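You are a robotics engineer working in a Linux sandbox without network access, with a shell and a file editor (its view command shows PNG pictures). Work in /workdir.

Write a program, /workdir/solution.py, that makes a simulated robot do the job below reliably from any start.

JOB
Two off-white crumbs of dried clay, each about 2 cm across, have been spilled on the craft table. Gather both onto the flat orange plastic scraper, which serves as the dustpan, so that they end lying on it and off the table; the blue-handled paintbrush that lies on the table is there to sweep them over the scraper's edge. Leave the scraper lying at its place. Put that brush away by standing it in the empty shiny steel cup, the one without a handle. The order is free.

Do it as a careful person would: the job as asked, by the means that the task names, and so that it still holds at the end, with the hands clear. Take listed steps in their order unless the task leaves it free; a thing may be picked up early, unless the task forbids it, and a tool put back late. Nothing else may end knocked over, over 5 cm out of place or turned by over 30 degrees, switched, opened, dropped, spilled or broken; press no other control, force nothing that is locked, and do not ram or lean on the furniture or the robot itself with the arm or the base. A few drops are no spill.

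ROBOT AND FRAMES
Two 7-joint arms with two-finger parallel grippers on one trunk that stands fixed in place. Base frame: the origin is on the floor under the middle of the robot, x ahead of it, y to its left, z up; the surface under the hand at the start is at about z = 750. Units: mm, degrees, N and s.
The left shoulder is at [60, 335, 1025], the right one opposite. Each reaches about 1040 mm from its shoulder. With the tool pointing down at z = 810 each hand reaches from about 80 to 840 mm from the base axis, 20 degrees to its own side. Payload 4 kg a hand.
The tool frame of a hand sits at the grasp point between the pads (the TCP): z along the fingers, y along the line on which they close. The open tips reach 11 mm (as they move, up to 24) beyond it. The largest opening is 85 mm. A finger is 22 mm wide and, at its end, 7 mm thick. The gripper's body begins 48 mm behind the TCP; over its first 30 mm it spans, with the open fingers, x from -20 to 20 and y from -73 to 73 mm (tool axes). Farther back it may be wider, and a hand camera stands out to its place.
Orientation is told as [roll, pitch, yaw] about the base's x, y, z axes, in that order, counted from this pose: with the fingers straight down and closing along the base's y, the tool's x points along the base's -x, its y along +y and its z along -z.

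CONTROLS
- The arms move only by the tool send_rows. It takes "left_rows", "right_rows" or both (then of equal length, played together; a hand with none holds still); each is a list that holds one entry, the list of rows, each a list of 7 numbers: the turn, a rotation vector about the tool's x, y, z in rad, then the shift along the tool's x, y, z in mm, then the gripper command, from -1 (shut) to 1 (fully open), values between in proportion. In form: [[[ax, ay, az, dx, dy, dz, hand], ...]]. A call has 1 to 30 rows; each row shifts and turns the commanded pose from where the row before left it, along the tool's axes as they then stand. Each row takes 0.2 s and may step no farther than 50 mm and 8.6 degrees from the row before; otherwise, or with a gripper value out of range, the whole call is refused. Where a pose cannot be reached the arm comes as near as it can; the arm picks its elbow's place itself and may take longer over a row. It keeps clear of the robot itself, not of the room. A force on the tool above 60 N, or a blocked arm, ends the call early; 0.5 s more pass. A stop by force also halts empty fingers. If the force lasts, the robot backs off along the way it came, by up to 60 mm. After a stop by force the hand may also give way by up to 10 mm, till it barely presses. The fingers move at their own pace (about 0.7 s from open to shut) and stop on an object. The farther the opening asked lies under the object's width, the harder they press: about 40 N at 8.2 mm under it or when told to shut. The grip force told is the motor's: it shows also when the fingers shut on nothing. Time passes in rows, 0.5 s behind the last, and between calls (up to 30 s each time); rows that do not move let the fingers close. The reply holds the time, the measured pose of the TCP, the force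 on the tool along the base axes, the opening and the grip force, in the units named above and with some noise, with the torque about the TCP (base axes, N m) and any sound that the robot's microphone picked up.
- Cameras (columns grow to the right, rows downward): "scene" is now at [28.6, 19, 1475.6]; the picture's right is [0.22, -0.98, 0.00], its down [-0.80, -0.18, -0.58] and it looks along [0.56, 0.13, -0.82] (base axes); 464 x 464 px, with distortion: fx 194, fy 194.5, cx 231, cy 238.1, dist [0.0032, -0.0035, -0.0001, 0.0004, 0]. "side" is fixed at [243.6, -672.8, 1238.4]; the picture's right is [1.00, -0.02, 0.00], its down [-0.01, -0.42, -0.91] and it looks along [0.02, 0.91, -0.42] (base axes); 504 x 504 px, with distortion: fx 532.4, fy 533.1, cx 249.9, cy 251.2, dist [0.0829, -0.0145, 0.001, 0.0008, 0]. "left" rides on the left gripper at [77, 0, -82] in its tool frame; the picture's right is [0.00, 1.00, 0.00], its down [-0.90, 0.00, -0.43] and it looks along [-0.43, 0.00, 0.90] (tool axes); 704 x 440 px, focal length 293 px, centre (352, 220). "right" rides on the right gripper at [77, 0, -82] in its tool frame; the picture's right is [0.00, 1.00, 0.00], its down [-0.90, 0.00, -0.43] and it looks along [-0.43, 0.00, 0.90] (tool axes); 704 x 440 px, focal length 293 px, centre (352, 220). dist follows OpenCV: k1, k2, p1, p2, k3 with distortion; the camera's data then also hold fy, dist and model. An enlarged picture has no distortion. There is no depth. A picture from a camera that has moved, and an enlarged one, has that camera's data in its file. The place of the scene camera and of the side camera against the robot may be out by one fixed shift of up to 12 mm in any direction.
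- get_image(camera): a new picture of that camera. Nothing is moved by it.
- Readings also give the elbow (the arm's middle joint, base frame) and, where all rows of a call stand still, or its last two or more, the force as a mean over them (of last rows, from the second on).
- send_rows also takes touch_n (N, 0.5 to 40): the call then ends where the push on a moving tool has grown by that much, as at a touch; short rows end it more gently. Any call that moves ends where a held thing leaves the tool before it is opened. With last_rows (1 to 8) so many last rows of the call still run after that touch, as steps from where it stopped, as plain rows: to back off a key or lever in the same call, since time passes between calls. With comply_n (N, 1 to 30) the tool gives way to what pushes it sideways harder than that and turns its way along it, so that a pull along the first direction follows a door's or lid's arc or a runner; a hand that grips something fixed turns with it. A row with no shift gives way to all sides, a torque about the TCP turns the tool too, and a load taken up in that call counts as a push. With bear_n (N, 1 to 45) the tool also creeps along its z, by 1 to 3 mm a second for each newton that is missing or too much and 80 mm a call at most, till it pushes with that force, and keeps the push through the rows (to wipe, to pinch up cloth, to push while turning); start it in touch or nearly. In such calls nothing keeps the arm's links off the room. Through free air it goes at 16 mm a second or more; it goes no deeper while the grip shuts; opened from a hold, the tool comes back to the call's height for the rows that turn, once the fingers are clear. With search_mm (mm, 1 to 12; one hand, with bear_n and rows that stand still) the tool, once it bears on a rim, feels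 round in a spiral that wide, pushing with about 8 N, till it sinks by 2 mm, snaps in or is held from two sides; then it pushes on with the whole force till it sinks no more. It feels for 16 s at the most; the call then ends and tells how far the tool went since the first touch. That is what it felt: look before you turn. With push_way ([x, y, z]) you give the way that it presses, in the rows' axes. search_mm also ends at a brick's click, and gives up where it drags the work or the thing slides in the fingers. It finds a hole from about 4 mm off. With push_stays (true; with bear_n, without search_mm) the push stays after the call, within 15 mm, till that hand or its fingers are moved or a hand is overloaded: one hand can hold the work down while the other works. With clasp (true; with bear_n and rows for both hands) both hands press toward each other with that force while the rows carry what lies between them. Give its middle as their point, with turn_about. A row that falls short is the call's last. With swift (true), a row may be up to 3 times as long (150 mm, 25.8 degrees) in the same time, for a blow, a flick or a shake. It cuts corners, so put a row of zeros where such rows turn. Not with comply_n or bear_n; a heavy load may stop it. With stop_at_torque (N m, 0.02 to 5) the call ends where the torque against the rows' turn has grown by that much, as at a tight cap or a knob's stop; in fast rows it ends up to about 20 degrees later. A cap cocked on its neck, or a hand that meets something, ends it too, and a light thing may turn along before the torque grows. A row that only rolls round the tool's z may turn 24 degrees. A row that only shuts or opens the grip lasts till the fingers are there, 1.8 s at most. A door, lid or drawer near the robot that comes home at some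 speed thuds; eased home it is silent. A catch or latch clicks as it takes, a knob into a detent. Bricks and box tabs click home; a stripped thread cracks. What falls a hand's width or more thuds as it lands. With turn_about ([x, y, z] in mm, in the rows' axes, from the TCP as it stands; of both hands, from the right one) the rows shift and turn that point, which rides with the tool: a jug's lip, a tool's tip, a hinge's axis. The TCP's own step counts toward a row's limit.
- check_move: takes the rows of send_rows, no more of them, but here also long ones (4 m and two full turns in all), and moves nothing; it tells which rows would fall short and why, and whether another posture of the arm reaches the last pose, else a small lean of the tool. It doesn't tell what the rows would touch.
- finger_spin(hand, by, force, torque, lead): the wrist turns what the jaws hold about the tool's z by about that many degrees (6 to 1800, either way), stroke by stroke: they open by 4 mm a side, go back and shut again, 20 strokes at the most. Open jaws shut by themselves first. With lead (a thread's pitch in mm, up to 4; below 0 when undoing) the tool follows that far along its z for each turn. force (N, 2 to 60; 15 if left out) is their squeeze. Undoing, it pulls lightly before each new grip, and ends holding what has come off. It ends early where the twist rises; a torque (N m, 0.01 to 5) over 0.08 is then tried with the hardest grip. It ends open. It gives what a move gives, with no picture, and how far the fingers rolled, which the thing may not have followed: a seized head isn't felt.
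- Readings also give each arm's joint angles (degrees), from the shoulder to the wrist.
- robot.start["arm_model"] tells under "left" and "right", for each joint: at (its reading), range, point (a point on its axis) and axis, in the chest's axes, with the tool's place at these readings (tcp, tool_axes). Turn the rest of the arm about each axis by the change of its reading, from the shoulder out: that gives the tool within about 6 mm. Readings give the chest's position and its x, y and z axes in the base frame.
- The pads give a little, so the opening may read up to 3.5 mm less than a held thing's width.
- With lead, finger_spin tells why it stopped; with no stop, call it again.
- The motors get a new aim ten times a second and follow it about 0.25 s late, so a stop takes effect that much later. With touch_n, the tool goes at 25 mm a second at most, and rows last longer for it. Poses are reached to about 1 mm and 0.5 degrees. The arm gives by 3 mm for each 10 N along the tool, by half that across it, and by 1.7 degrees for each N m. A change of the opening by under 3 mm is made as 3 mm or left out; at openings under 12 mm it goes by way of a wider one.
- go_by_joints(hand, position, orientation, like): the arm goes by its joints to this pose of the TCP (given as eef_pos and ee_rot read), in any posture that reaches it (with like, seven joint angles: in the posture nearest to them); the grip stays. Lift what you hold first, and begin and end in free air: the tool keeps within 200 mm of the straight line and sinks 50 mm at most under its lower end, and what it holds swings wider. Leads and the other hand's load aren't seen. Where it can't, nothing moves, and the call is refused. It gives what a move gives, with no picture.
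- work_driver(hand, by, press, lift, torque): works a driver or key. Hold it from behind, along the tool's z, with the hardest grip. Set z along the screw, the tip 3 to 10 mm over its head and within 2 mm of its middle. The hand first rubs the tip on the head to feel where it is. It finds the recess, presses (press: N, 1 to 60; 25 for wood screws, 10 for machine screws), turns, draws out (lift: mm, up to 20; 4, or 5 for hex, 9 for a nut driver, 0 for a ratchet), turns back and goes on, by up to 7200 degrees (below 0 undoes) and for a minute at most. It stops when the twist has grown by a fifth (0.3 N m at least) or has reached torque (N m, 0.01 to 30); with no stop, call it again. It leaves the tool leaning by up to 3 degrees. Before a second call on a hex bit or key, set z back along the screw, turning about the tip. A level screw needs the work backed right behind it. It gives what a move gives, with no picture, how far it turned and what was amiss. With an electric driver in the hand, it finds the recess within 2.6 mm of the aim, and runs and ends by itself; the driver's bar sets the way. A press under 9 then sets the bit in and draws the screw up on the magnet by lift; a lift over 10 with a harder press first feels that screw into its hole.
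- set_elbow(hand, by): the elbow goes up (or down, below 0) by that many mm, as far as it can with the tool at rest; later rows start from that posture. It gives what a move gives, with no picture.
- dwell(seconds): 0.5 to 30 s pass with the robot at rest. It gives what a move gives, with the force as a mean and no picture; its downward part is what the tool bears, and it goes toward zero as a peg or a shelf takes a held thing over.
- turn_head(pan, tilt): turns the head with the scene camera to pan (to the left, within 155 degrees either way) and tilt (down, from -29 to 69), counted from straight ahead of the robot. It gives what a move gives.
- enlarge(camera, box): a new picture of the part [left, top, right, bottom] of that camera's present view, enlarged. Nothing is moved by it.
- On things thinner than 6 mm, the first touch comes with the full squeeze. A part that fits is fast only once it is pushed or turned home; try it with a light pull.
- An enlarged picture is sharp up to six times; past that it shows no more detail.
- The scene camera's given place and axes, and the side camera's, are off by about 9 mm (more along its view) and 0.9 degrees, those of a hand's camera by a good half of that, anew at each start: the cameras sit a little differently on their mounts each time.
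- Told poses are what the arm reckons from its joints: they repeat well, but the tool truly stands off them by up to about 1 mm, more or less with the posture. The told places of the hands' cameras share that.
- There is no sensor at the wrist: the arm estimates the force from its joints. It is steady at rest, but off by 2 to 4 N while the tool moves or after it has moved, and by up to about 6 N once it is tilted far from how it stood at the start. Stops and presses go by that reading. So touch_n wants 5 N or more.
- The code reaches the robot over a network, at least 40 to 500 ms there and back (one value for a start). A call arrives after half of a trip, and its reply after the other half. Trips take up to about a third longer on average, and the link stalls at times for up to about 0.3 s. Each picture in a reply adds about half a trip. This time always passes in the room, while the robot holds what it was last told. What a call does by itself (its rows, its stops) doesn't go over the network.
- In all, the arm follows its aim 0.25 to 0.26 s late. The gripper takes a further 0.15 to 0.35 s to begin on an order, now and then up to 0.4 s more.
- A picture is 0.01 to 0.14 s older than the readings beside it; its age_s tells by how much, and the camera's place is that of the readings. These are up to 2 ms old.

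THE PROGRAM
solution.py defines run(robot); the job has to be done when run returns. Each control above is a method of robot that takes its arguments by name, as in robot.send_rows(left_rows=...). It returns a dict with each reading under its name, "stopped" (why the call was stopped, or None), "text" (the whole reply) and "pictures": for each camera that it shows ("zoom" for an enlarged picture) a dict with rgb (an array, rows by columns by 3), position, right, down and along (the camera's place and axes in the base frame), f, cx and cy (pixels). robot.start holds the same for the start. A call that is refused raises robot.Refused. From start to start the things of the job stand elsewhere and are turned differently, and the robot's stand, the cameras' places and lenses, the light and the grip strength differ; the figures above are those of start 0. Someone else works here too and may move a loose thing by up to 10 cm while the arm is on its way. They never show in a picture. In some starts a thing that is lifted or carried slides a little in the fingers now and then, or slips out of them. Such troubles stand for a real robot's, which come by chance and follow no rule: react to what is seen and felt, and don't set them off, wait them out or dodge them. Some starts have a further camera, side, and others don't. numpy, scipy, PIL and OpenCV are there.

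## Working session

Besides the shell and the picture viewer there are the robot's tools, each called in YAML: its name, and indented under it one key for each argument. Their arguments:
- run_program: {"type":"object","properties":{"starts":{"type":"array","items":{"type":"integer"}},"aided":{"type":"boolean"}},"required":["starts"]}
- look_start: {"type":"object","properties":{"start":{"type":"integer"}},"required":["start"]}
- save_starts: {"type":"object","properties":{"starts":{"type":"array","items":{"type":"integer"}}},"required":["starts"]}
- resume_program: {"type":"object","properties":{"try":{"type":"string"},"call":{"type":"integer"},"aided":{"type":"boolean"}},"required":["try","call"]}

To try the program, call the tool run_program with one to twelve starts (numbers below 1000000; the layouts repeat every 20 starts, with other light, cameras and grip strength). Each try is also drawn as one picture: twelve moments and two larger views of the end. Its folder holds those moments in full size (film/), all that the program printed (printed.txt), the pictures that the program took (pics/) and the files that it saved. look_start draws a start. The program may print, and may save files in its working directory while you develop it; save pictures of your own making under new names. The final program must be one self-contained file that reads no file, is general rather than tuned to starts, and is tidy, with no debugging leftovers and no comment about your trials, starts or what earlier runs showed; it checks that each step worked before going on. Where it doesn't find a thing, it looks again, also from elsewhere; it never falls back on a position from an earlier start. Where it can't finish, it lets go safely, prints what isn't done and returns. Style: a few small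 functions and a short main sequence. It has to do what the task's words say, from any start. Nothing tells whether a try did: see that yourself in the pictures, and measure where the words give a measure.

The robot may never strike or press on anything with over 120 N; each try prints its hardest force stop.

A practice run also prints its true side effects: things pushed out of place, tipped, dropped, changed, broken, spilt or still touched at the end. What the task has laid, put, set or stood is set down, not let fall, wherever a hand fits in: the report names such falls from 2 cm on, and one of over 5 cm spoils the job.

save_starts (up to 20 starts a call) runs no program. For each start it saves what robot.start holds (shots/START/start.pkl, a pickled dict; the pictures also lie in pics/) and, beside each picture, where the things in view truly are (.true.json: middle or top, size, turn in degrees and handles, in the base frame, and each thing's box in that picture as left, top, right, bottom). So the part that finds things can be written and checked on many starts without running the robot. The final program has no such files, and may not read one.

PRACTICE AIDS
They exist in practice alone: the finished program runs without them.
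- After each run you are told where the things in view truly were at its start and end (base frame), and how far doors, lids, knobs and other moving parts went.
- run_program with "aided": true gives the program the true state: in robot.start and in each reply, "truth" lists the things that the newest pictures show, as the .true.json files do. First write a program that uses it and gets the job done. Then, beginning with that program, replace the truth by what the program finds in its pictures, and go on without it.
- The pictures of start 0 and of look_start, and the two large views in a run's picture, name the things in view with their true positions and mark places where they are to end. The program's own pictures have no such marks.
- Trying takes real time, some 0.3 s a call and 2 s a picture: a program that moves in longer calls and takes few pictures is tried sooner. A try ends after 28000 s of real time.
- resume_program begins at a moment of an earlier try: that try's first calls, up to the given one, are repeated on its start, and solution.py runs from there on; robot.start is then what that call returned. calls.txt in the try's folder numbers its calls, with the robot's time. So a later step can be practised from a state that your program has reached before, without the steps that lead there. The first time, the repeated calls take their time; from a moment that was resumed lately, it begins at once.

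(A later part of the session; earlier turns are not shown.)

run_program:
  starts: [120,122,125,130,131,133,134,135,136,137,138,139]
  aided: true

```text
start 120: the program ran to its end; ended at 383 s after 265 calls; force stops 0; side effects: none; picture: runs/024_start120/film.png
truly, at the start (base frame, mm): blue paintbrush middle [463.0, 31.0, 754.0], turned -80.0 degrees; clay crumb middle [350.0, 45.0, 757.0], turned -141.0 degrees; orange plastic scraper middle [351.0, -141.0, 751.0], turned 57.0 degrees; clay crumb middle [344.0, 93.0, 756.0], turned -99.0 degrees; steel tool cup middle [475.0, 196.0, 795.0], turned -116.0 degrees; peach clay ball middle [662.0, 311.0, 765.0]; patterned mug middle [570.0, 464.0, 797.0], turned 150.0 degrees; small wire coil middle [664.0, 308.0, 755.0], turned 90.0 degrees; crumpled tissue middle [682.0, 176.0, 760.0]; red clay punch middle [677.0, 367.0, 763.0], turned 90.0 degrees; yellow clay punch middle [672.0, 378.0, 763.0], turned 90.0 degrees; white clay disc middle [698.0, 233.0, 754.0]; clay berry pot middle [663.0, -228.0, 775.0], turned 170.0 degrees; small clear box middle [675.0, 372.0, 759.0], turned 125.0 degrees; checked drying tray middle [660.0, -240.0, 754.0], turned 90.0 degrees; clay pebble pot middle [669.0, -284.0, 775.0], turned 130.0 degrees
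truly, at the end (base frame, mm): blue paintbrush middle [460.0, 224.0, 838.0], turned 121.0 degrees; clay crumb middle [353.0, -147.0, 759.0], turned 141.0 degrees; orange plastic scraper middle [355.0, -141.0, 751.0], turned 57.0 degrees; clay crumb middle [339.0, -170.0, 758.0], turned -137.0 degrees; steel tool cup middle [475.0, 196.0, 795.0], turned -116.0 degrees; pink needle tool middle [350.0, 649.0, 753.0], turned 90.0 degrees; clear clay press plate middle [568.0, 625.0, 767.0], turned 98.0 degrees; grey work tile middle [600.0, -600.0, 753.0], turned 85.0 degrees; patterned mug middle [570.0, 464.0, 797.0], turned 150.0 degrees; unpainted puppy figurine middle [638.0, -450.0, 776.0], turned 100.0 degrees; thick wire coil middle [692.0, 682.0, 755.0], turned 90.0 degrees; sealed white clay pack middle [681.0, 520.0, 757.0]
truly, parts that move: long-nose pliers handle turns from 0 (shut) to 14 (open) degrees: -0 at the start, -0 to -0 on the way, -0 at the end

start 122: the program ran to its end; ended at 304 s after 202 calls; force stops 0; side effects: none; picture: runs/024_start122/film.png
truly, at the start (base frame, mm): blue paintbrush middle [576.0, 43.0, 754.0], turned 101.0 degrees; clay crumb middle [309.0, 91.0, 757.0], turned 108.0 degrees; orange plastic scraper middle [380.0, -281.0, 751.0], turned -41.0 degrees; clay crumb middle [351.0, 143.0, 756.0], turned -150.0 degrees; steel tool cup middle [505.0, 199.0, 795.0], turned -3.0 degrees; clay berry pot middle [663.0, -228.0, 775.0], turned 170.0 degrees; checked drying tray middle [660.0, -240.0, 754.0], turned 90.0 degrees; clay pebble pot middle [669.0, -284.0, 775.0], turned 130.0 degrees; patterned mug middle [570.0, 464.0, 797.0], turned 150.0 degrees
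truly, at the end (base frame, mm): blue paintbrush middle [513.0, 231.0, 837.0], turned 75.0 degrees; clay crumb middle [378.0, -281.0, 759.0], turned 30.0 degrees; orange plastic scraper middle [382.0, -283.0, 751.0], turned -41.0 degrees; clay crumb middle [357.0, -268.0, 759.0], turned -150.0 degrees; steel tool cup middle [505.0, 200.0, 795.0], turned -3.0 degrees; pink needle tool middle [350.0, 649.0, 753.0], turned 90.0 degrees; clear clay press plate middle [568.0, 625.0, 767.0], turned 98.0 degrees; grey work tile middle [600.0, -600.0, 753.0], turned 85.0 degrees; patterned mug middle [570.0, 464.0, 797.0], turned 150.0 degrees; unpainted puppy figurine middle [638.0, -450.0, 776.0], turned 100.0 degrees; thick wire coil middle [692.0, 682.0, 755.0], turned 90.0 degrees; sealed white clay pack middle [681.0, 520.0, 757.0]
truly, parts that move: long-nose pliers handle turns from 0 (shut) to 14 (open) degrees: -0 at the start, -0 to -0 on the way, -0 at the end; spray button slides from 0 (shut) to 4 (open) mm: -0 at the start, -0 to -0 on the way, -0 at the end

start 125: the program ran to its end; ended at 314 s after 178 calls; force stops 0; side effects: none; picture: runs/024_start125/film.png
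truly, at the start (base frame, mm): blue paintbrush middle [279.0, 219.0, 754.0], turned 120.0 degrees; clay crumb middle [392.0, 72.0, 757.0], turned -134.0 degrees; orange plastic scraper middle [344.0, -42.0, 751.0], turned 161.0 degrees; clay crumb middle [297.0, -143.0, 756.0], turned -104.0 degrees; steel tool cup middle [415.0, 193.0, 795.0], turned 90.0 degrees; patterned mug middle [520.0, 463.0, 797.0], turned 150.0 degrees; peach clay ball middle [612.0, 310.0, 765.0]; small wire coil middle [614.0, 308.0, 755.0], turned 90.0 degrees; yellow clay punch middle [623.0, 378.0, 763.0], turned 90.0 degrees; red clay punch middle [628.0, 366.0, 763.0], turned 90.0 degrees; small clear box middle [625.0, 372.0, 759.0], turned 125.0 degrees; white clay disc middle [648.0, 233.0, 754.0]; crumpled tissue middle [632.0, 176.0, 760.0]; long-nose pliers handle middle [674.0, 393.0, 755.0], turned to -0.0 degrees (shut 0.0, open 14.0); short pink modelling tool middle [694.0, 312.0, 754.0], turned 96.0 degrees; spray button middle [799.0, 258.0, 849.0], slid to -0.0 (shut 0.0, open 4.0)
truly, at the end (base frame, mm): blue paintbrush middle [399.0, 207.0, 825.0], turned 138.0 degrees; clay crumb middle [348.0, -45.0, 759.0], turned -130.0 degrees; orange plastic scraper middle [343.0, -42.0, 751.0], turned 161.0 degrees; clay crumb middle [377.0, -56.0, 758.0], turned -134.0 degrees; steel tool cup middle [415.0, 193.0, 795.0], turned 90.0 degrees; pink needle tool middle [300.0, 649.0, 753.0], turned 90.0 degrees; clear clay press plate middle [518.0, 625.0, 767.0], turned 98.0 degrees; grey work tile middle [550.0, -600.0, 753.0], turned 85.0 degrees; patterned mug middle [520.0, 463.0, 797.0], turned 150.0 degrees; unpainted puppy figurine middle [588.0, -450.0, 776.0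], turned 100.0 degrees; thick wire coil middle [642.0, 682.0, 755.0], turned 90.0 degrees; sealed white clay pack middle [632.0, 519.0, 757.0]; white paint tube middle [540.0, 898.0, 751.0], turned 85.0 degrees; sky blue paint tube middle [579.0, 898.0, 751.0], turned 85.0 degrees
truly, parts that move: long-nose pliers handle turns from 0 (shut) to 14 (open) degrees: -0 at the start, -0 to -0 on the way, -0 at the end; spray button slides from 0 (shut) to 4 (open) mm: -0 at the start, -0 to -0 on the way, -0 at the end

start 130: the program ran to its end; ended at 587 s after 302 calls; force stops 0; side effects: none; picture: runs/024_start130/film.png
truly, at the start (base frame, mm): blue paintbrush middle [432.0, -364.0, 754.0], turned -72.0 degrees; clay crumb middle [360.0, 106.0, 757.0], turned -122.0 degrees; orange plastic scraper middle [272.0, -129.0, 751.0], turned -104.0 degrees; clay crumb middle [288.0, -354.0, 756.0], turned -15.0 degrees; steel tool cup middle [488.0, 199.0, 795.0], turned -123.0 degrees; crumpled tissue middle [632.0, 76.0, 760.0]; white clay disc middle [648.0, 133.0, 754.0]; black saucepan middle [755.0, -121.0, 817.0], turned -36.0 degrees; clay berry pot middle [613.0, -328.0, 775.0], turned 170.0 degrees; spray button middle [799.0, 159.0, 849.0], slid to -0.0 (shut 0.0, open 4.0); peach clay ball middle [612.0, 211.0, 765.0]; clay pebble pot middle [619.0, -384.0, 775.0], turned 130.0 degrees; small wire coil middle [614.0, 208.0, 755.0], turned 90.0 degrees; checked drying tray middle [610.0, -340.0, 754.0], turned 90.0 degrees; spray head middle [799.0, 159.0, 798.0], turned 90.0 degrees; white tile middle [688.0, -78.0, 755.0], turned 93.0 degrees
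truly, at the end (base frame, mm): blue paintbrush middle [494.0, 221.0, 825.0], turned 75.0 degrees; clay crumb middle [275.0, -122.0, 759.0], turned 100.0 degrees; orange plastic scraper middle [272.0, -130.0, 751.0], turned -103.0 degrees; clay crumb middle [279.0, -99.0, 758.0], turned -73.0 degrees; steel tool cup middle [489.0, 201.0, 795.0], turned -123.0 degrees; pink needle tool middle [300.0, 549.0, 753.0], turned 90.0 degrees; clear clay press plate middle [518.0, 525.0, 767.0], turned 98.0 degrees; grey work tile middle [550.0, -700.0, 753.0], turned 85.0 degrees; unpainted puppy figurine middle [588.0, -550.0, 776.0], turned 100.0 degrees; white paint tube middle [540.0, 798.0, 751.0], turned 85.0 degrees; sky blue paint tube middle [579.0, 798.0, 751.0], turned 85.0 degrees; thick wire coil middle [642.0, 582.0, 755.0], turned 90.0 degrees; patterned mug middle [520.0, 364.0, 797.0], turned 150.0 degrees; cobalt paint tube middle [617.0, 798.0, 751.0], turned 85.0 degrees; clay flower pot middle [625.0, -440.0, 775.0], turned 90.0 degrees; lemon paint tube middle [540.0, 921.0, 751.0], turned 85.0 degrees
truly, parts that move: spray button slides from 0 (shut) to 4 (open) mm: -0 at the start, -0 to -0 on the way, -0 at the end; long-nose pliers handle turns from 0 (shut) to 14 (open) degrees: -0 at the start, -0 to -0 on the way, -0 at the end

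start 131: the program ran to its end; ended at 333 s after 207 calls; force stops 0; side effects: none; picture: runs/024_start131/film.png
truly, at the start (base frame, mm): blue paintbrush middle [323.0, 84.0, 754.0], turned 101.0 degrees; clay crumb middle [436.0, -118.0, 757.0], turned 171.0 degrees; orange plastic scraper middle [505.0, -215.0, 751.0], turned 3.0 degrees; clay crumb middle [481.0, -331.0, 756.0], turned 11.0 degrees; steel tool cup middle [552.0, 0.0, 795.0], turned 94.0 degrees; clay berry pot middle [663.0, -328.0, 775.0], turned 170.0 degrees; clay pebble pot middle [669.0, -384.0, 775.0], turned 130.0 degrees; checked drying tray middle [660.0, -340.0, 754.0], turned 90.0 degrees; clay flower pot middle [675.0, -440.0, 775.0], turned 90.0 degrees; crumpled tissue middle [682.0, 76.0, 760.0]; unpainted puppy figurine middle [638.0, -550.0, 776.0], turned 100.0 degrees; peach clay ball middle [662.0, 211.0, 765.0]
truly, at the end (base frame, mm): blue paintbrush middle [575.0, -21.0, 837.0], turned -45.0 degrees; clay crumb middle [500.0, -219.0, 759.0], turned 21.0 degrees; orange plastic scraper middle [507.0, -217.0, 751.0], turned 4.0 degrees; clay crumb middle [466.0, -209.0, 758.0], turned -76.0 degrees; steel tool cup middle [552.0, 0.0, 795.0], turned 94.0 degrees; pink needle tool middle [350.0, 549.0, 753.0], turned 90.0 degrees; clear clay press plate middle [568.0, 525.0, 767.0], turned 98.0 degrees; grey work tile middle [600.0, -700.0, 753.0], turned 85.0 degrees; unpainted puppy figurine middle [638.0, -550.0, 776.0], turned 100.0 degrees; white paint tube middle [590.0, 798.0, 751.0], turned 85.0 degrees; white paint cap middle [590.0, 847.0, 757.0], turned 85.0 degrees; sky blue paint tube middle [629.0, 798.0, 751.0], turned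 85.0 degrees; patterned mug middle [570.0, 364.0, 797.0], turned 150.0 degrees; sky blue paint cap middle [629.0, 847.0, 757.0], turned 85.0 degrees; thick wire coil middle [692.0, 582.0, 755.0], turned 90.0 degrees

start 133: the program ran to its end; ended at 303 s after 201 calls; force stops 0; side effects: none; picture: runs/024_start133/film.png
truly, at the start (base frame, mm): blue paintbrush middle [520.0, 33.0, 754.0], turned 6.0 degrees; clay crumb middle [360.0, 139.0, 757.0], turned -133.0 degrees; orange plastic scraper middle [356.0, -123.0, 751.0], turned 114.0 degrees; clay crumb middle [440.0, -156.0, 756.0], turned 87.0 degrees; steel tool cup middle [546.0, 253.0, 795.0], turned -54.0 degrees; patterned mug middle [620.0, 413.0, 797.0], turned 150.0 degrees
truly, at the end (base frame, mm): blue paintbrush middle [536.0, 284.0, 838.0], turned 105.0 degrees; clay crumb middle [367.0, -157.0, 759.0], turned -94.0 degrees; orange plastic scraper middle [357.0, -124.0, 751.0], turned 113.0 degrees; clay crumb middle [360.0, -131.0, 758.0], turned -60.0 degrees; steel tool cup middle [546.0, 253.0, 795.0], turned -54.0 degrees; pink needle tool middle [400.0, 599.0, 753.0], turned 90.0 degrees; clear clay press plate middle [618.0, 575.0, 767.0], turned 98.0 degrees; grey work tile middle [650.0, -650.0, 753.0], turned 85.0 degrees; patterned mug middle [620.0, 413.0, 797.0], turned 150.0 degrees
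truly, parts that move: long-nose pliers handle turns from 0 (shut) to 14 (open) degrees: -0 at the start, -0 to -0 on the way, -0 at the end

start 134: the program ran to its end; ended at 760 s after 435 calls; force stops 0; side effects: scraper was pushed out of place; picture: runs/024_start134/film.png
truly, at the start (base frame, mm): blue paintbrush middle [345.0, 95.0, 754.0], turned 123.0 degrees; clay crumb middle [333.0, -60.0, 757.0], turned 142.0 degrees; orange plastic scraper middle [529.0, -231.0, 751.0], turned 88.0 degrees; clay crumb middle [531.0, -343.0, 756.0], turned -6.0 degrees; steel tool cup middle [582.0, 200.0, 795.0], turned 104.0 degrees; patterned mug middle [620.0, 364.0, 797.0], turned 150.0 degrees; peach clay ball middle [712.0, 211.0, 765.0]; small wire coil middle [714.0, 208.0, 755.0], turned 90.0 degrees; crumpled tissue middle [732.0, 76.0, 760.0]; white clay disc middle [748.0, 133.0, 754.0]; red clay punch middle [727.0, 267.0, 763.0], turned 90.0 degrees; yellow clay punch middle [722.0, 278.0, 763.0], turned 90.0 degrees; small clear box middle [725.0, 272.0, 759.0], turned 125.0 degrees
truly, at the end (base frame, mm): blue paintbrush middle [613.0, 193.0, 837.0], turned -15.0 degrees; clay crumb middle [566.0, -273.0, 757.0], turned 133.0 degrees; orange plastic scraper middle [537.0, -216.0, 751.0], turned 142.0 degrees; clay crumb middle [545.0, -254.0, 756.0], turned 114.0 degrees; steel tool cup middle [582.0, 200.0, 795.0], turned 104.0 degrees; pink needle tool middle [400.0, 549.0, 753.0], turned 90.0 degrees; clear clay press plate middle [618.0, 525.0, 767.0], turned 98.0 degrees; grey work tile middle [650.0, -700.0, 753.0], turned 85.0 degrees; unpainted puppy figurine middle [688.0, -550.0, 776.0], turned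 100.0 degrees; white paint tube middle [640.0, 798.0, 751.0], turned 85.0 degrees
truly, parts that move: long-nose pliers handle turns from 0 (shut) to 14 (open) degrees: -0 at the start, -0 to -0 on the way, -0 at the end
Not done: gathering the crumbs onto the scraper at its place. The last trouble: there is no clear way from a crumb to the scraper.

start 135: the program ran to its end; ended at 722 s after 515 calls; force stops 0; side effects: none; picture: runs/024_start135/film.png
truly, at the start (base frame, mm): blue paintbrush middle [567.0, 30.0, 754.0], turned 114.0 degrees; clay crumb middle [359.0, -43.0, 757.0], turned -152.0 degrees; orange plastic scraper middle [507.0, -402.0, 751.0], turned -70.0 degrees; clay crumb middle [328.0, -296.0, 756.0], turned 84.0 degrees; steel tool cup middle [570.0, 180.0, 795.0], turned 90.0 degrees
truly, at the end (base frame, mm): blue paintbrush middle [601.0, 172.0, 837.0], turned -15.0 degrees; clay crumb middle [508.0, -381.0, 759.0], turned 140.0 degrees; orange plastic scraper middle [513.0, -406.0, 751.0], turned -70.0 degrees; clay crumb middle [510.0, -399.0, 758.0], turned 0.0 degrees; steel tool cup middle [570.0, 180.0, 795.0], turned 90.0 degrees; pink needle tool middle [350.0, 599.0, 753.0], turned 90.0 degrees; clear clay press plate middle [568.0, 575.0, 767.0], turned 98.0 degrees; grey work tile middle [600.0, -650.0, 753.0], turned 85.0 degrees; patterned mug middle [570.0, 414.0, 797.0], turned 150.0 degrees; unpainted puppy figurine middle [638.0, -500.0, 776.0], turned 100.0 degrees; thick wire coil middle [692.0, 632.0, 755.0], turned 90.0 degrees
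truly, parts that move: long-nose pliers handle turns from 0 (shut) to 14 (open) degrees: -0 at the start, -0 to -0 on the way, -0 at the end; round-nose pliers handle turns from 0 (shut) to 17 (open) degrees: -0 at the start, -0 to -0 on the way, -0 at the end; spray button slides from 0 (shut) to 4 (open) mm: -0 at the start, -0 to -0 on the way, -0 at the end

start 136: the program ran to its end; ended at 655 s after 387 calls; force stops 0; side effects: scraper was pushed out of place; picture: runs/024_start136/film.png
truly, at the start (base frame, mm): blue paintbrush middle [390.0, 1.0, 754.0], turned 105.0 degrees; clay crumb middle [553.0, -270.0, 757.0], turned -112.0 degrees; orange plastic scraper middle [559.0, -65.0, 751.0], turned 171.0 degrees; clay crumb middle [250.0, -142.0, 756.0], turned -167.0 degrees; steel tool cup middle [485.0, 56.0, 795.0], turned 56.0 degrees; clay berry pot middle [663.0, -328.0, 775.0], turned 170.0 degrees; crumpled tissue middle [682.0, 76.0, 760.0]; checked drying tray middle [660.0, -340.0, 754.0], turned 90.0 degrees; clay pebble pot middle [669.0, -384.0, 775.0], turned 130.0 degrees; peach clay ball middle [662.0, 211.0, 765.0]; white clay disc middle [698.0, 133.0, 754.0]; small wire coil middle [664.0, 208.0, 755.0], turned 90.0 degrees; clay flower pot middle [675.0, -440.0, 775.0], turned 90.0 degrees; black saucepan middle [805.0, -121.0, 817.0], turned -36.0 degrees; spray button middle [849.0, 159.0, 849.0], slid to -0.0 (shut 0.0, open 4.0); red clay punch middle [677.0, 267.0, 763.0], turned 90.0 degrees
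truly, at the end (base frame, mm): blue paintbrush middle [469.0, 83.0, 837.0], turned 120.0 degrees; clay crumb middle [495.0, -55.0, 759.0], turned -79.0 degrees; orange plastic scraper middle [492.0, -54.0, 751.0], turned 171.0 degrees; clay crumb middle [529.0, -59.0, 758.0], turned -25.0 degrees; steel tool cup middle [485.0, 56.0, 795.0], turned 56.0 degrees; pink needle tool middle [350.0, 549.0, 753.0], turned 90.0 degrees; clear clay press plate middle [568.0, 525.0, 767.0], turned 98.0 degrees; grey work tile middle [600.0, -700.0, 753.0], turned 85.0 degrees; unpainted puppy figurine middle [638.0, -550.0, 776.0], turned 100.0 degrees; white paint tube middle [590.0, 798.0, 751.0], turned 85.0 degrees; sky blue paint tube middle [629.0, 798.0, 751.0], turned 85.0 degrees; patterned mug middle [570.0, 364.0, 797.0], turned 150.0 degrees; thick wire coil middle [692.0, 582.0, 755.0], turned 90.0 degrees
truly, parts that move: spray button slides from 0 (shut) to 4 (open) mm: -0 at the start, -0 to -0 on the way, -0 at the end; long-nose pliers handle turns from 0 (shut) to 14 (open) degrees: -0 at the start, -0 to -0 on the way, -0 at the end
Not done: gathering the crumbs onto the scraper at its place. The last trouble: the scraper cannot be slid back to its place.

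start 137: the program ran to its end; ended at 415 s after 211 calls; force stops 0; side effects: none; picture: runs/024_start137/film.png
truly, at the start (base frame, mm): blue paintbrush middle [312.0, -79.0, 754.0], turned -99.0 degrees; clay crumb middle [411.0, -24.0, 757.0], turned -151.0 degrees; orange plastic scraper middle [501.0, -48.0, 751.0], turned -7.0 degrees; clay crumb middle [271.0, -209.0, 756.0], turned 19.0 degrees; steel tool cup middle [460.0, 317.0, 795.0], turned -25.0 degrees; clay berry pot middle [613.0, -228.0, 775.0], turned 170.0 degrees; clay pebble pot middle [619.0, -284.0, 775.0], turned 130.0 degrees; clay flower pot middle [625.0, -340.0, 775.0], turned 90.0 degrees; checked drying tray middle [610.0, -240.0, 754.0], turned 90.0 degrees; unpainted puppy figurine middle [588.0, -450.0, 776.0], turned 100.0 degrees; crumpled tissue middle [632.0, 176.0, 760.0]; peach clay ball middle [612.0, 311.0, 765.0]; white clay disc middle [648.0, 233.0, 754.0]; small wire coil middle [614.0, 308.0, 755.0], turned 90.0 degrees; black saucepan middle [755.0, -21.0, 817.0], turned -36.0 degrees; pink paint dish middle [695.0, -435.0, 756.0], turned 90.0 degrees
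truly, at the end (base frame, mm): blue paintbrush middle [449.0, 349.0, 837.0], turned 106.0 degrees; clay crumb middle [494.0, -51.0, 759.0], turned -119.0 degrees; orange plastic scraper middle [503.0, -50.0, 751.0], turned -7.0 degrees; clay crumb middle [468.0, -48.0, 758.0], turned -137.0 degrees; steel tool cup middle [460.0, 319.0, 795.0], turned -24.0 degrees; pink needle tool middle [300.0, 649.0, 753.0], turned 90.0 degrees; clear clay press plate middle [518.0, 625.0, 767.0], turned 98.0 degrees; grey work tile middle [550.0, -600.0, 753.0], turned 85.0 degrees; patterned mug middle [520.0, 464.0, 797.0], turned 150.0 degrees; unpainted puppy figurine middle [588.0, -450.0, 776.0], turned 100.0 degrees; thick wire coil middle [642.0, 682.0, 755.0], turned 90.0 degrees; sealed white clay pack middle [631.0, 520.0, 757.0]; white paint tube middle [540.0, 898.0, 751.0], turned 85.0 degrees; sky blue paint tube middle [579.0, 898.0, 751.0], turned 85.0 degrees
truly, parts that move: long-nose pliers handle turns from 0 (shut) to 14 (open) degrees: -0 at the start, -0 to -0 on the way, -0 at the end

start 138: the program ran to its end; ended at 267 s after 173 calls; force stops 0; side effects: none; picture: runs/024_start138/film.png
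truly, at the start (base frame, mm): blue paintbrush middle [357.0, 92.0, 754.0], turned -163.0 degrees; clay crumb middle [620.0, -108.0, 757.0], turned 5.0 degrees; orange plastic scraper middle [387.0, -203.0, 751.0], turned 162.0 degrees; clay crumb middle [540.0, -106.0, 756.0], turned -59.0 degrees; steel tool cup middle [578.0, 94.0, 795.0], turned -171.0 degrees; clay berry pot middle [713.0, -278.0, 775.0], turned 170.0 degrees
truly, at the end (base frame, mm): blue paintbrush middle [605.0, 79.0, 836.0], turned -30.0 degrees; clay crumb middle [416.0, -218.0, 759.0], turned -137.0 degrees; orange plastic scraper middle [387.0, -203.0, 751.0], turned 162.0 degrees; clay crumb middle [394.0, -204.0, 758.0], turned -152.0 degrees; steel tool cup middle [578.0, 94.0, 795.0], turned -171.0 degrees; pink needle tool middle [400.0, 599.0, 753.0], turned 90.0 degrees; clear clay press plate middle [618.0, 575.0, 767.0], turned 98.0 degrees; grey work tile middle [650.0, -650.0, 753.0], turned 85.0 degrees; patterned mug middle [620.0, 413.0, 797.0], turned 150.0 degrees

start 139: the program ran to its end; ended at 417 s after 274 calls; force stops 0; side effects: none; picture: runs/024_start139/film.png
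truly, at the start (base frame, mm): blue paintbrush middle [359.0, 141.0, 754.0], turned 91.0 degrees; clay crumb middle [488.0, 199.0, 757.0], turned -147.0 degrees; orange plastic scraper middle [309.0, -187.0, 751.0], turned 123.0 degrees; clay crumb middle [261.0, 92.0, 756.0], turned 123.0 degrees; steel tool cup middle [549.0, 73.0, 795.0], turned 171.0 degrees; patterned mug middle [570.0, 413.0, 797.0], turned 150.0 degrees; peach clay ball middle [662.0, 260.0, 765.0]; small wire coil middle [664.0, 258.0, 755.0], turned 90.0 degrees; yellow clay punch middle [673.0, 328.0, 763.0], turned 90.0 degrees; red clay punch middle [678.0, 316.0, 763.0], turned 90.0 degrees; crumpled tissue middle [682.0, 126.0, 760.0]; small clear box middle [675.0, 322.0, 759.0], turned 125.0 degrees; white clay disc middle [698.0, 183.0, 754.0]
truly, at the end (base frame, mm): blue paintbrush middle [577.0, 56.0, 837.0], turned -30.0 degrees; clay crumb middle [321.0, -214.0, 759.0], turned 133.0 degrees; orange plastic scraper middle [308.0, -187.0, 751.0], turned 122.0 degrees; clay crumb middle [310.0, -189.0, 758.0], turned 46.0 degrees; steel tool cup middle [550.0, 73.0, 795.0], turned 171.0 degrees; pink needle tool middle [350.0, 599.0, 753.0], turned 90.0 degrees; clear clay press plate middle [568.0, 575.0, 767.0], turned 98.0 degrees; grey work tile middle [600.0, -650.0, 753.0], turned 85.0 degrees; patterned mug middle [570.0, 413.0, 797.0], turned 150.0 degrees; unpainted puppy figurine middle [638.0, -500.0, 776.0], turned 100.0 degrees; white paint tube middle [590.0, 848.0, 751.0], turned 85.0 degrees; thick wire coil middle [692.0, 632.0, 755.0], turned 90.0 degrees
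truly, parts that move: long-nose pliers handle turns from 0 (shut) to 14 (open) degrees: -0 at the start, -0 to -0 on the way, -0 at the end; spray button slides from 0 (shut) to 4 (open) mm: -0 at the start, -0 to -0 on the way, -0 at the end
```

```bash
cd /workdir && ls && ls runs | tail -30 && wc -l dev/*.py && cat dev/a_base.py
```

```text
__pycache__
dev
old
pics
runs
shots
solution.py
start0
022_start0
022_start12
022_start13
022_start18
022_start19
022_start9
023_start101
023_start102
023_start103
023_start104
023_start105
023_start106
023_start107
023_start108
023_start109
023_start115
023_start116
023_start118
024_start120
024_start122
024_start125
024_start130
024_start131
024_start133
024_start134
024_start135
024_start136
024_start137
024_start138
024_start139
   142 dev/a_base.py
   286 dev/b_see.py
   395 dev/c_plan.py
    10 dev/cams.py
    30 dev/common.py
   629 dev/d_steps.py
    16 dev/e1.py
    66 dev/e10_tail.py
    45 dev/e2.py
    32 dev/e3.py
    26 dev/e4.py
    24 dev/e5.py
    21 dev/e6.py
    28 dev/e7.py
    31 dev/e8.py
    27 dev/e9_tail.py
    10 dev/ed.py
    39 dev/ev.py
    25 dev/ev2.py
    10 dev/ev3.py
    14 dev/ev4.py
    29 dev/evp.py
    50 dev/evq.py
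    30 dev/evr.py
    30 dev/evs.py
    19 dev/evt.py
    15 dev/fail.py
    56 dev/lib0.py
    21 dev/lk.py
    13 dev/mkpatch.py
    18 dev/mkset.py
    12 dev/mkset12.py
    15 dev/mont.py
    15 dev/pup.py
    65 dev/rig.py
    14 dev/summ.py
    15 dev/sv.py
     7 dev/t1.py
     6 dev/t10.py
    20 dev/t11.py
    45 dev/t12.py
    28 dev/t13.py
    10 dev/t14.py
    20 dev/t15.py
    15 dev/t16.py
    13 dev/t17.py
    12 dev/t18.py
    23 dev/t19.py
    12 dev/t2.py
    24 dev/t20.py
    15 dev/t3.py
    20 dev/t4.py
    22 dev/t5.py
     7 dev/t6.py
    15 dev/t7.py
    12 dev/t8.py
    48 dev/t9.py
     5 dev/variants.py
    91 dev/z_debug.py
  2793 total
"""Sweep two clay crumbs onto the scraper with the paintbrush, then stand the brush in the cup.

One hand sweeps with the side of the brush's head and looks through its own camera before and after
every stroke. The other hand pins the scraper while a crumb goes over its edge.
Lengths are in mm and angles in degrees; points are in the base frame unless said otherwise.
"""
from collections import namedtuple
from itertools import cycle, islice

import cv2
import numpy as np
from scipy.ndimage import grey_closing
from scipy.optimize import least_squares
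from scipy.sparse.csgraph import dijkstra
from scipy.spatial.transform import Rotation

TABLE = 750.0
UP = np.array([0.0, 0.0, 1.0])

# The things of the job.
CUP_TOP, CUP_RADIUS = TABLE + 90, 41.0
BRUSH_LENGTH, HEAD_LENGTH, BRISTLE_LENGTH, BRUSH_RADIUS = 175.0, 40.0, 15.0, 4.0
CRUMB_TOP, CRUMB_RADIUS = TABLE + 15, 10.0
CLUTTER_TOP = TABLE + 125
# The scraper's half width at each depth behind its edge.
SCRAPER = np.array([(0, 23.7), (4, 23.7), (13.5, 19.1), (26.5, 8.8), (40.5, 7.2), (74, 9.4),
                    (92.5, 7.6), (97, 0)])

# The robot. Balls are (x, y, z, radius) in tool axes; posts are (x, y, radius, top).
TOOL_DOWN = np.diag([-1.0, 1.0, -1.0])
UPPER_ARM, FOREARM, WRIST_BACK, ARM_RADIUS = 420.0, 314.0, 309.5, 70.0
SHORTEST_SPAN, LONGEST_SPAN = 262.0, 708.0    # from the shoulder to the wrist
HAND_BALLS = np.array([(0, 0, 11, 13), (0, 16, -10, 15), (0, -16, -10, 15), (0, 34, -32, 18),
                       (0, -34, -32, 18), (0, 48, -52, 20), (0, -48, -52, 20), (0, 0, -80, 42),
                       (0, 0, -130, 46), (0, 0, -185, 48), (0, 0, -245, 50), (0, 0, -305, 58),
                       (80, 0, -97, 26), (-50, 0, -100, 28), (70, 0, -165, 34)], float)
ROBOT_POSTS = [(60, 335, 82, 1500), (60, -335, 82, 1500), (0, 0, 55, 1500)]
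# The points of an open finger that a hand's camera shows innermost and topmost.
FINGER_CORNERS = np.array([(-7.0, 42.6, 11.0), (9.3, 46.0, 10.0)])


class Trouble(Exception):
    """A step did not work out."""


class OutOfReach(Trouble):
    """A move was not made, since the arm cannot make it."""


# ---------------------------------------------------------------- geometry

def wrap(degrees):
    return (degrees + 180.0) % 360.0 - 180.0


def bearing(vector):
    return np.degrees(np.arctan2(vector[..., 1], vector[..., 0]))


def way(degrees):
    angle = np.radians(degrees)
    return np.stack([np.cos(angle), np.sin(angle), np.zeros_like(angle)], axis=-1)


def at_height(points, z):
    return points + np.multiply.outer(z - points[..., 2], UP)


def gap(a, b):
    return np.linalg.norm(a[..., :2] - b[..., :2], axis=-1)


def off_line(points, start, end):
    """Distance, seen from above, from points to the line between start and end."""
    line, offset = (end - start)[..., :2], (points - start)[..., :2]
    part = np.clip((offset * line).sum(-1) / np.maximum((line * line).sum(-1), 1e-6), 0, 1)
    return np.linalg.norm(offset - part[..., None] * line, axis=-1)


def angle_between(a, b):
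    return np.degrees(np.arctan2(np.linalg.norm(np.cross(a, b), axis=-1), (a * b).sum(-1)))


def plane(xs, ys, z):
    return np.stack(np.broadcast_arrays(xs[:, None], ys[None, :], z), axis=-1)


def combinations(*choices):
    return [column.ravel() for column in np.meshgrid(*choices, indexing="ij")]


def turn(axis, degrees):
    return Rotation.from_rotvec(np.radians(degrees)[..., None] * axis).as_matrix()


def attitude(heading, tilt=0.0):
    """Tool axes with the camera's side toward heading and the fingers tilted that way."""
    return turn(UP, heading + 180.0) @ turn((0, 1, 0), tilt) @ TOOL_DOWN


def placed(position, axes, points):
    """Base-frame places of points given in tool axes, for one pose or many."""
    return position[..., None, :] + points[:, :3] @ np.swapaxes(axes, -1, -2)


def apart(first, second):
    """The least gap between two sets of balls."""
    offsets = first[..., :, None, :3] - second[..., None, :, :3]
    gaps = np.linalg.norm(offsets, axis=-1) - first[..., :, None, 3] - second[..., None, :, 3]
    return gaps.min(axis=(-1, -2))


def fingertip(axes):
    """The point of the shut fingertips that meets a table first (tool axes)."""
    return np.array([10.0, 6.5, 0.0]) * np.tanh(-9 * axes[..., 2, :]) + 24.0 * UP


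class Pose:
    """A place on the table with a heading; depth runs along the heading, side to its left."""

    def __init__(self, point, heading):
        self.point, self.heading = at_height(point, TABLE), float(heading)

    def at(self, depth, side=0.0, height=0.0):
        return (self.point + np.multiply.outer(depth, way(self.heading))
                + np.multiply.outer(side, way(self.heading + 90)) + height * UP)

    def shifted(self, shift):
        return Pose(self.point + shift, self.heading)

    def local(self, points):
        offset = points - self.point
        return offset @ way(self.heading), offset @ way(self.heading + 90)


def scraper_margin(scraper, points):
    """How far points lie inside the scraper's outline; below zero outside it."""
    depth, side = scraper.local(points)
    slant = np.where((depth > 4) & (depth < 27), 0.82, 1.0)
    inward = slant * (np.interp(depth, *SCRAPER.T) - np.abs(side))
    ends = np.minimum(depth, SCRAPER[-1, 0] - depth)
    return np.where((inward < 0) & (ends < 0), -np.hypot(inward, ends), np.minimum(inward, ends))
```

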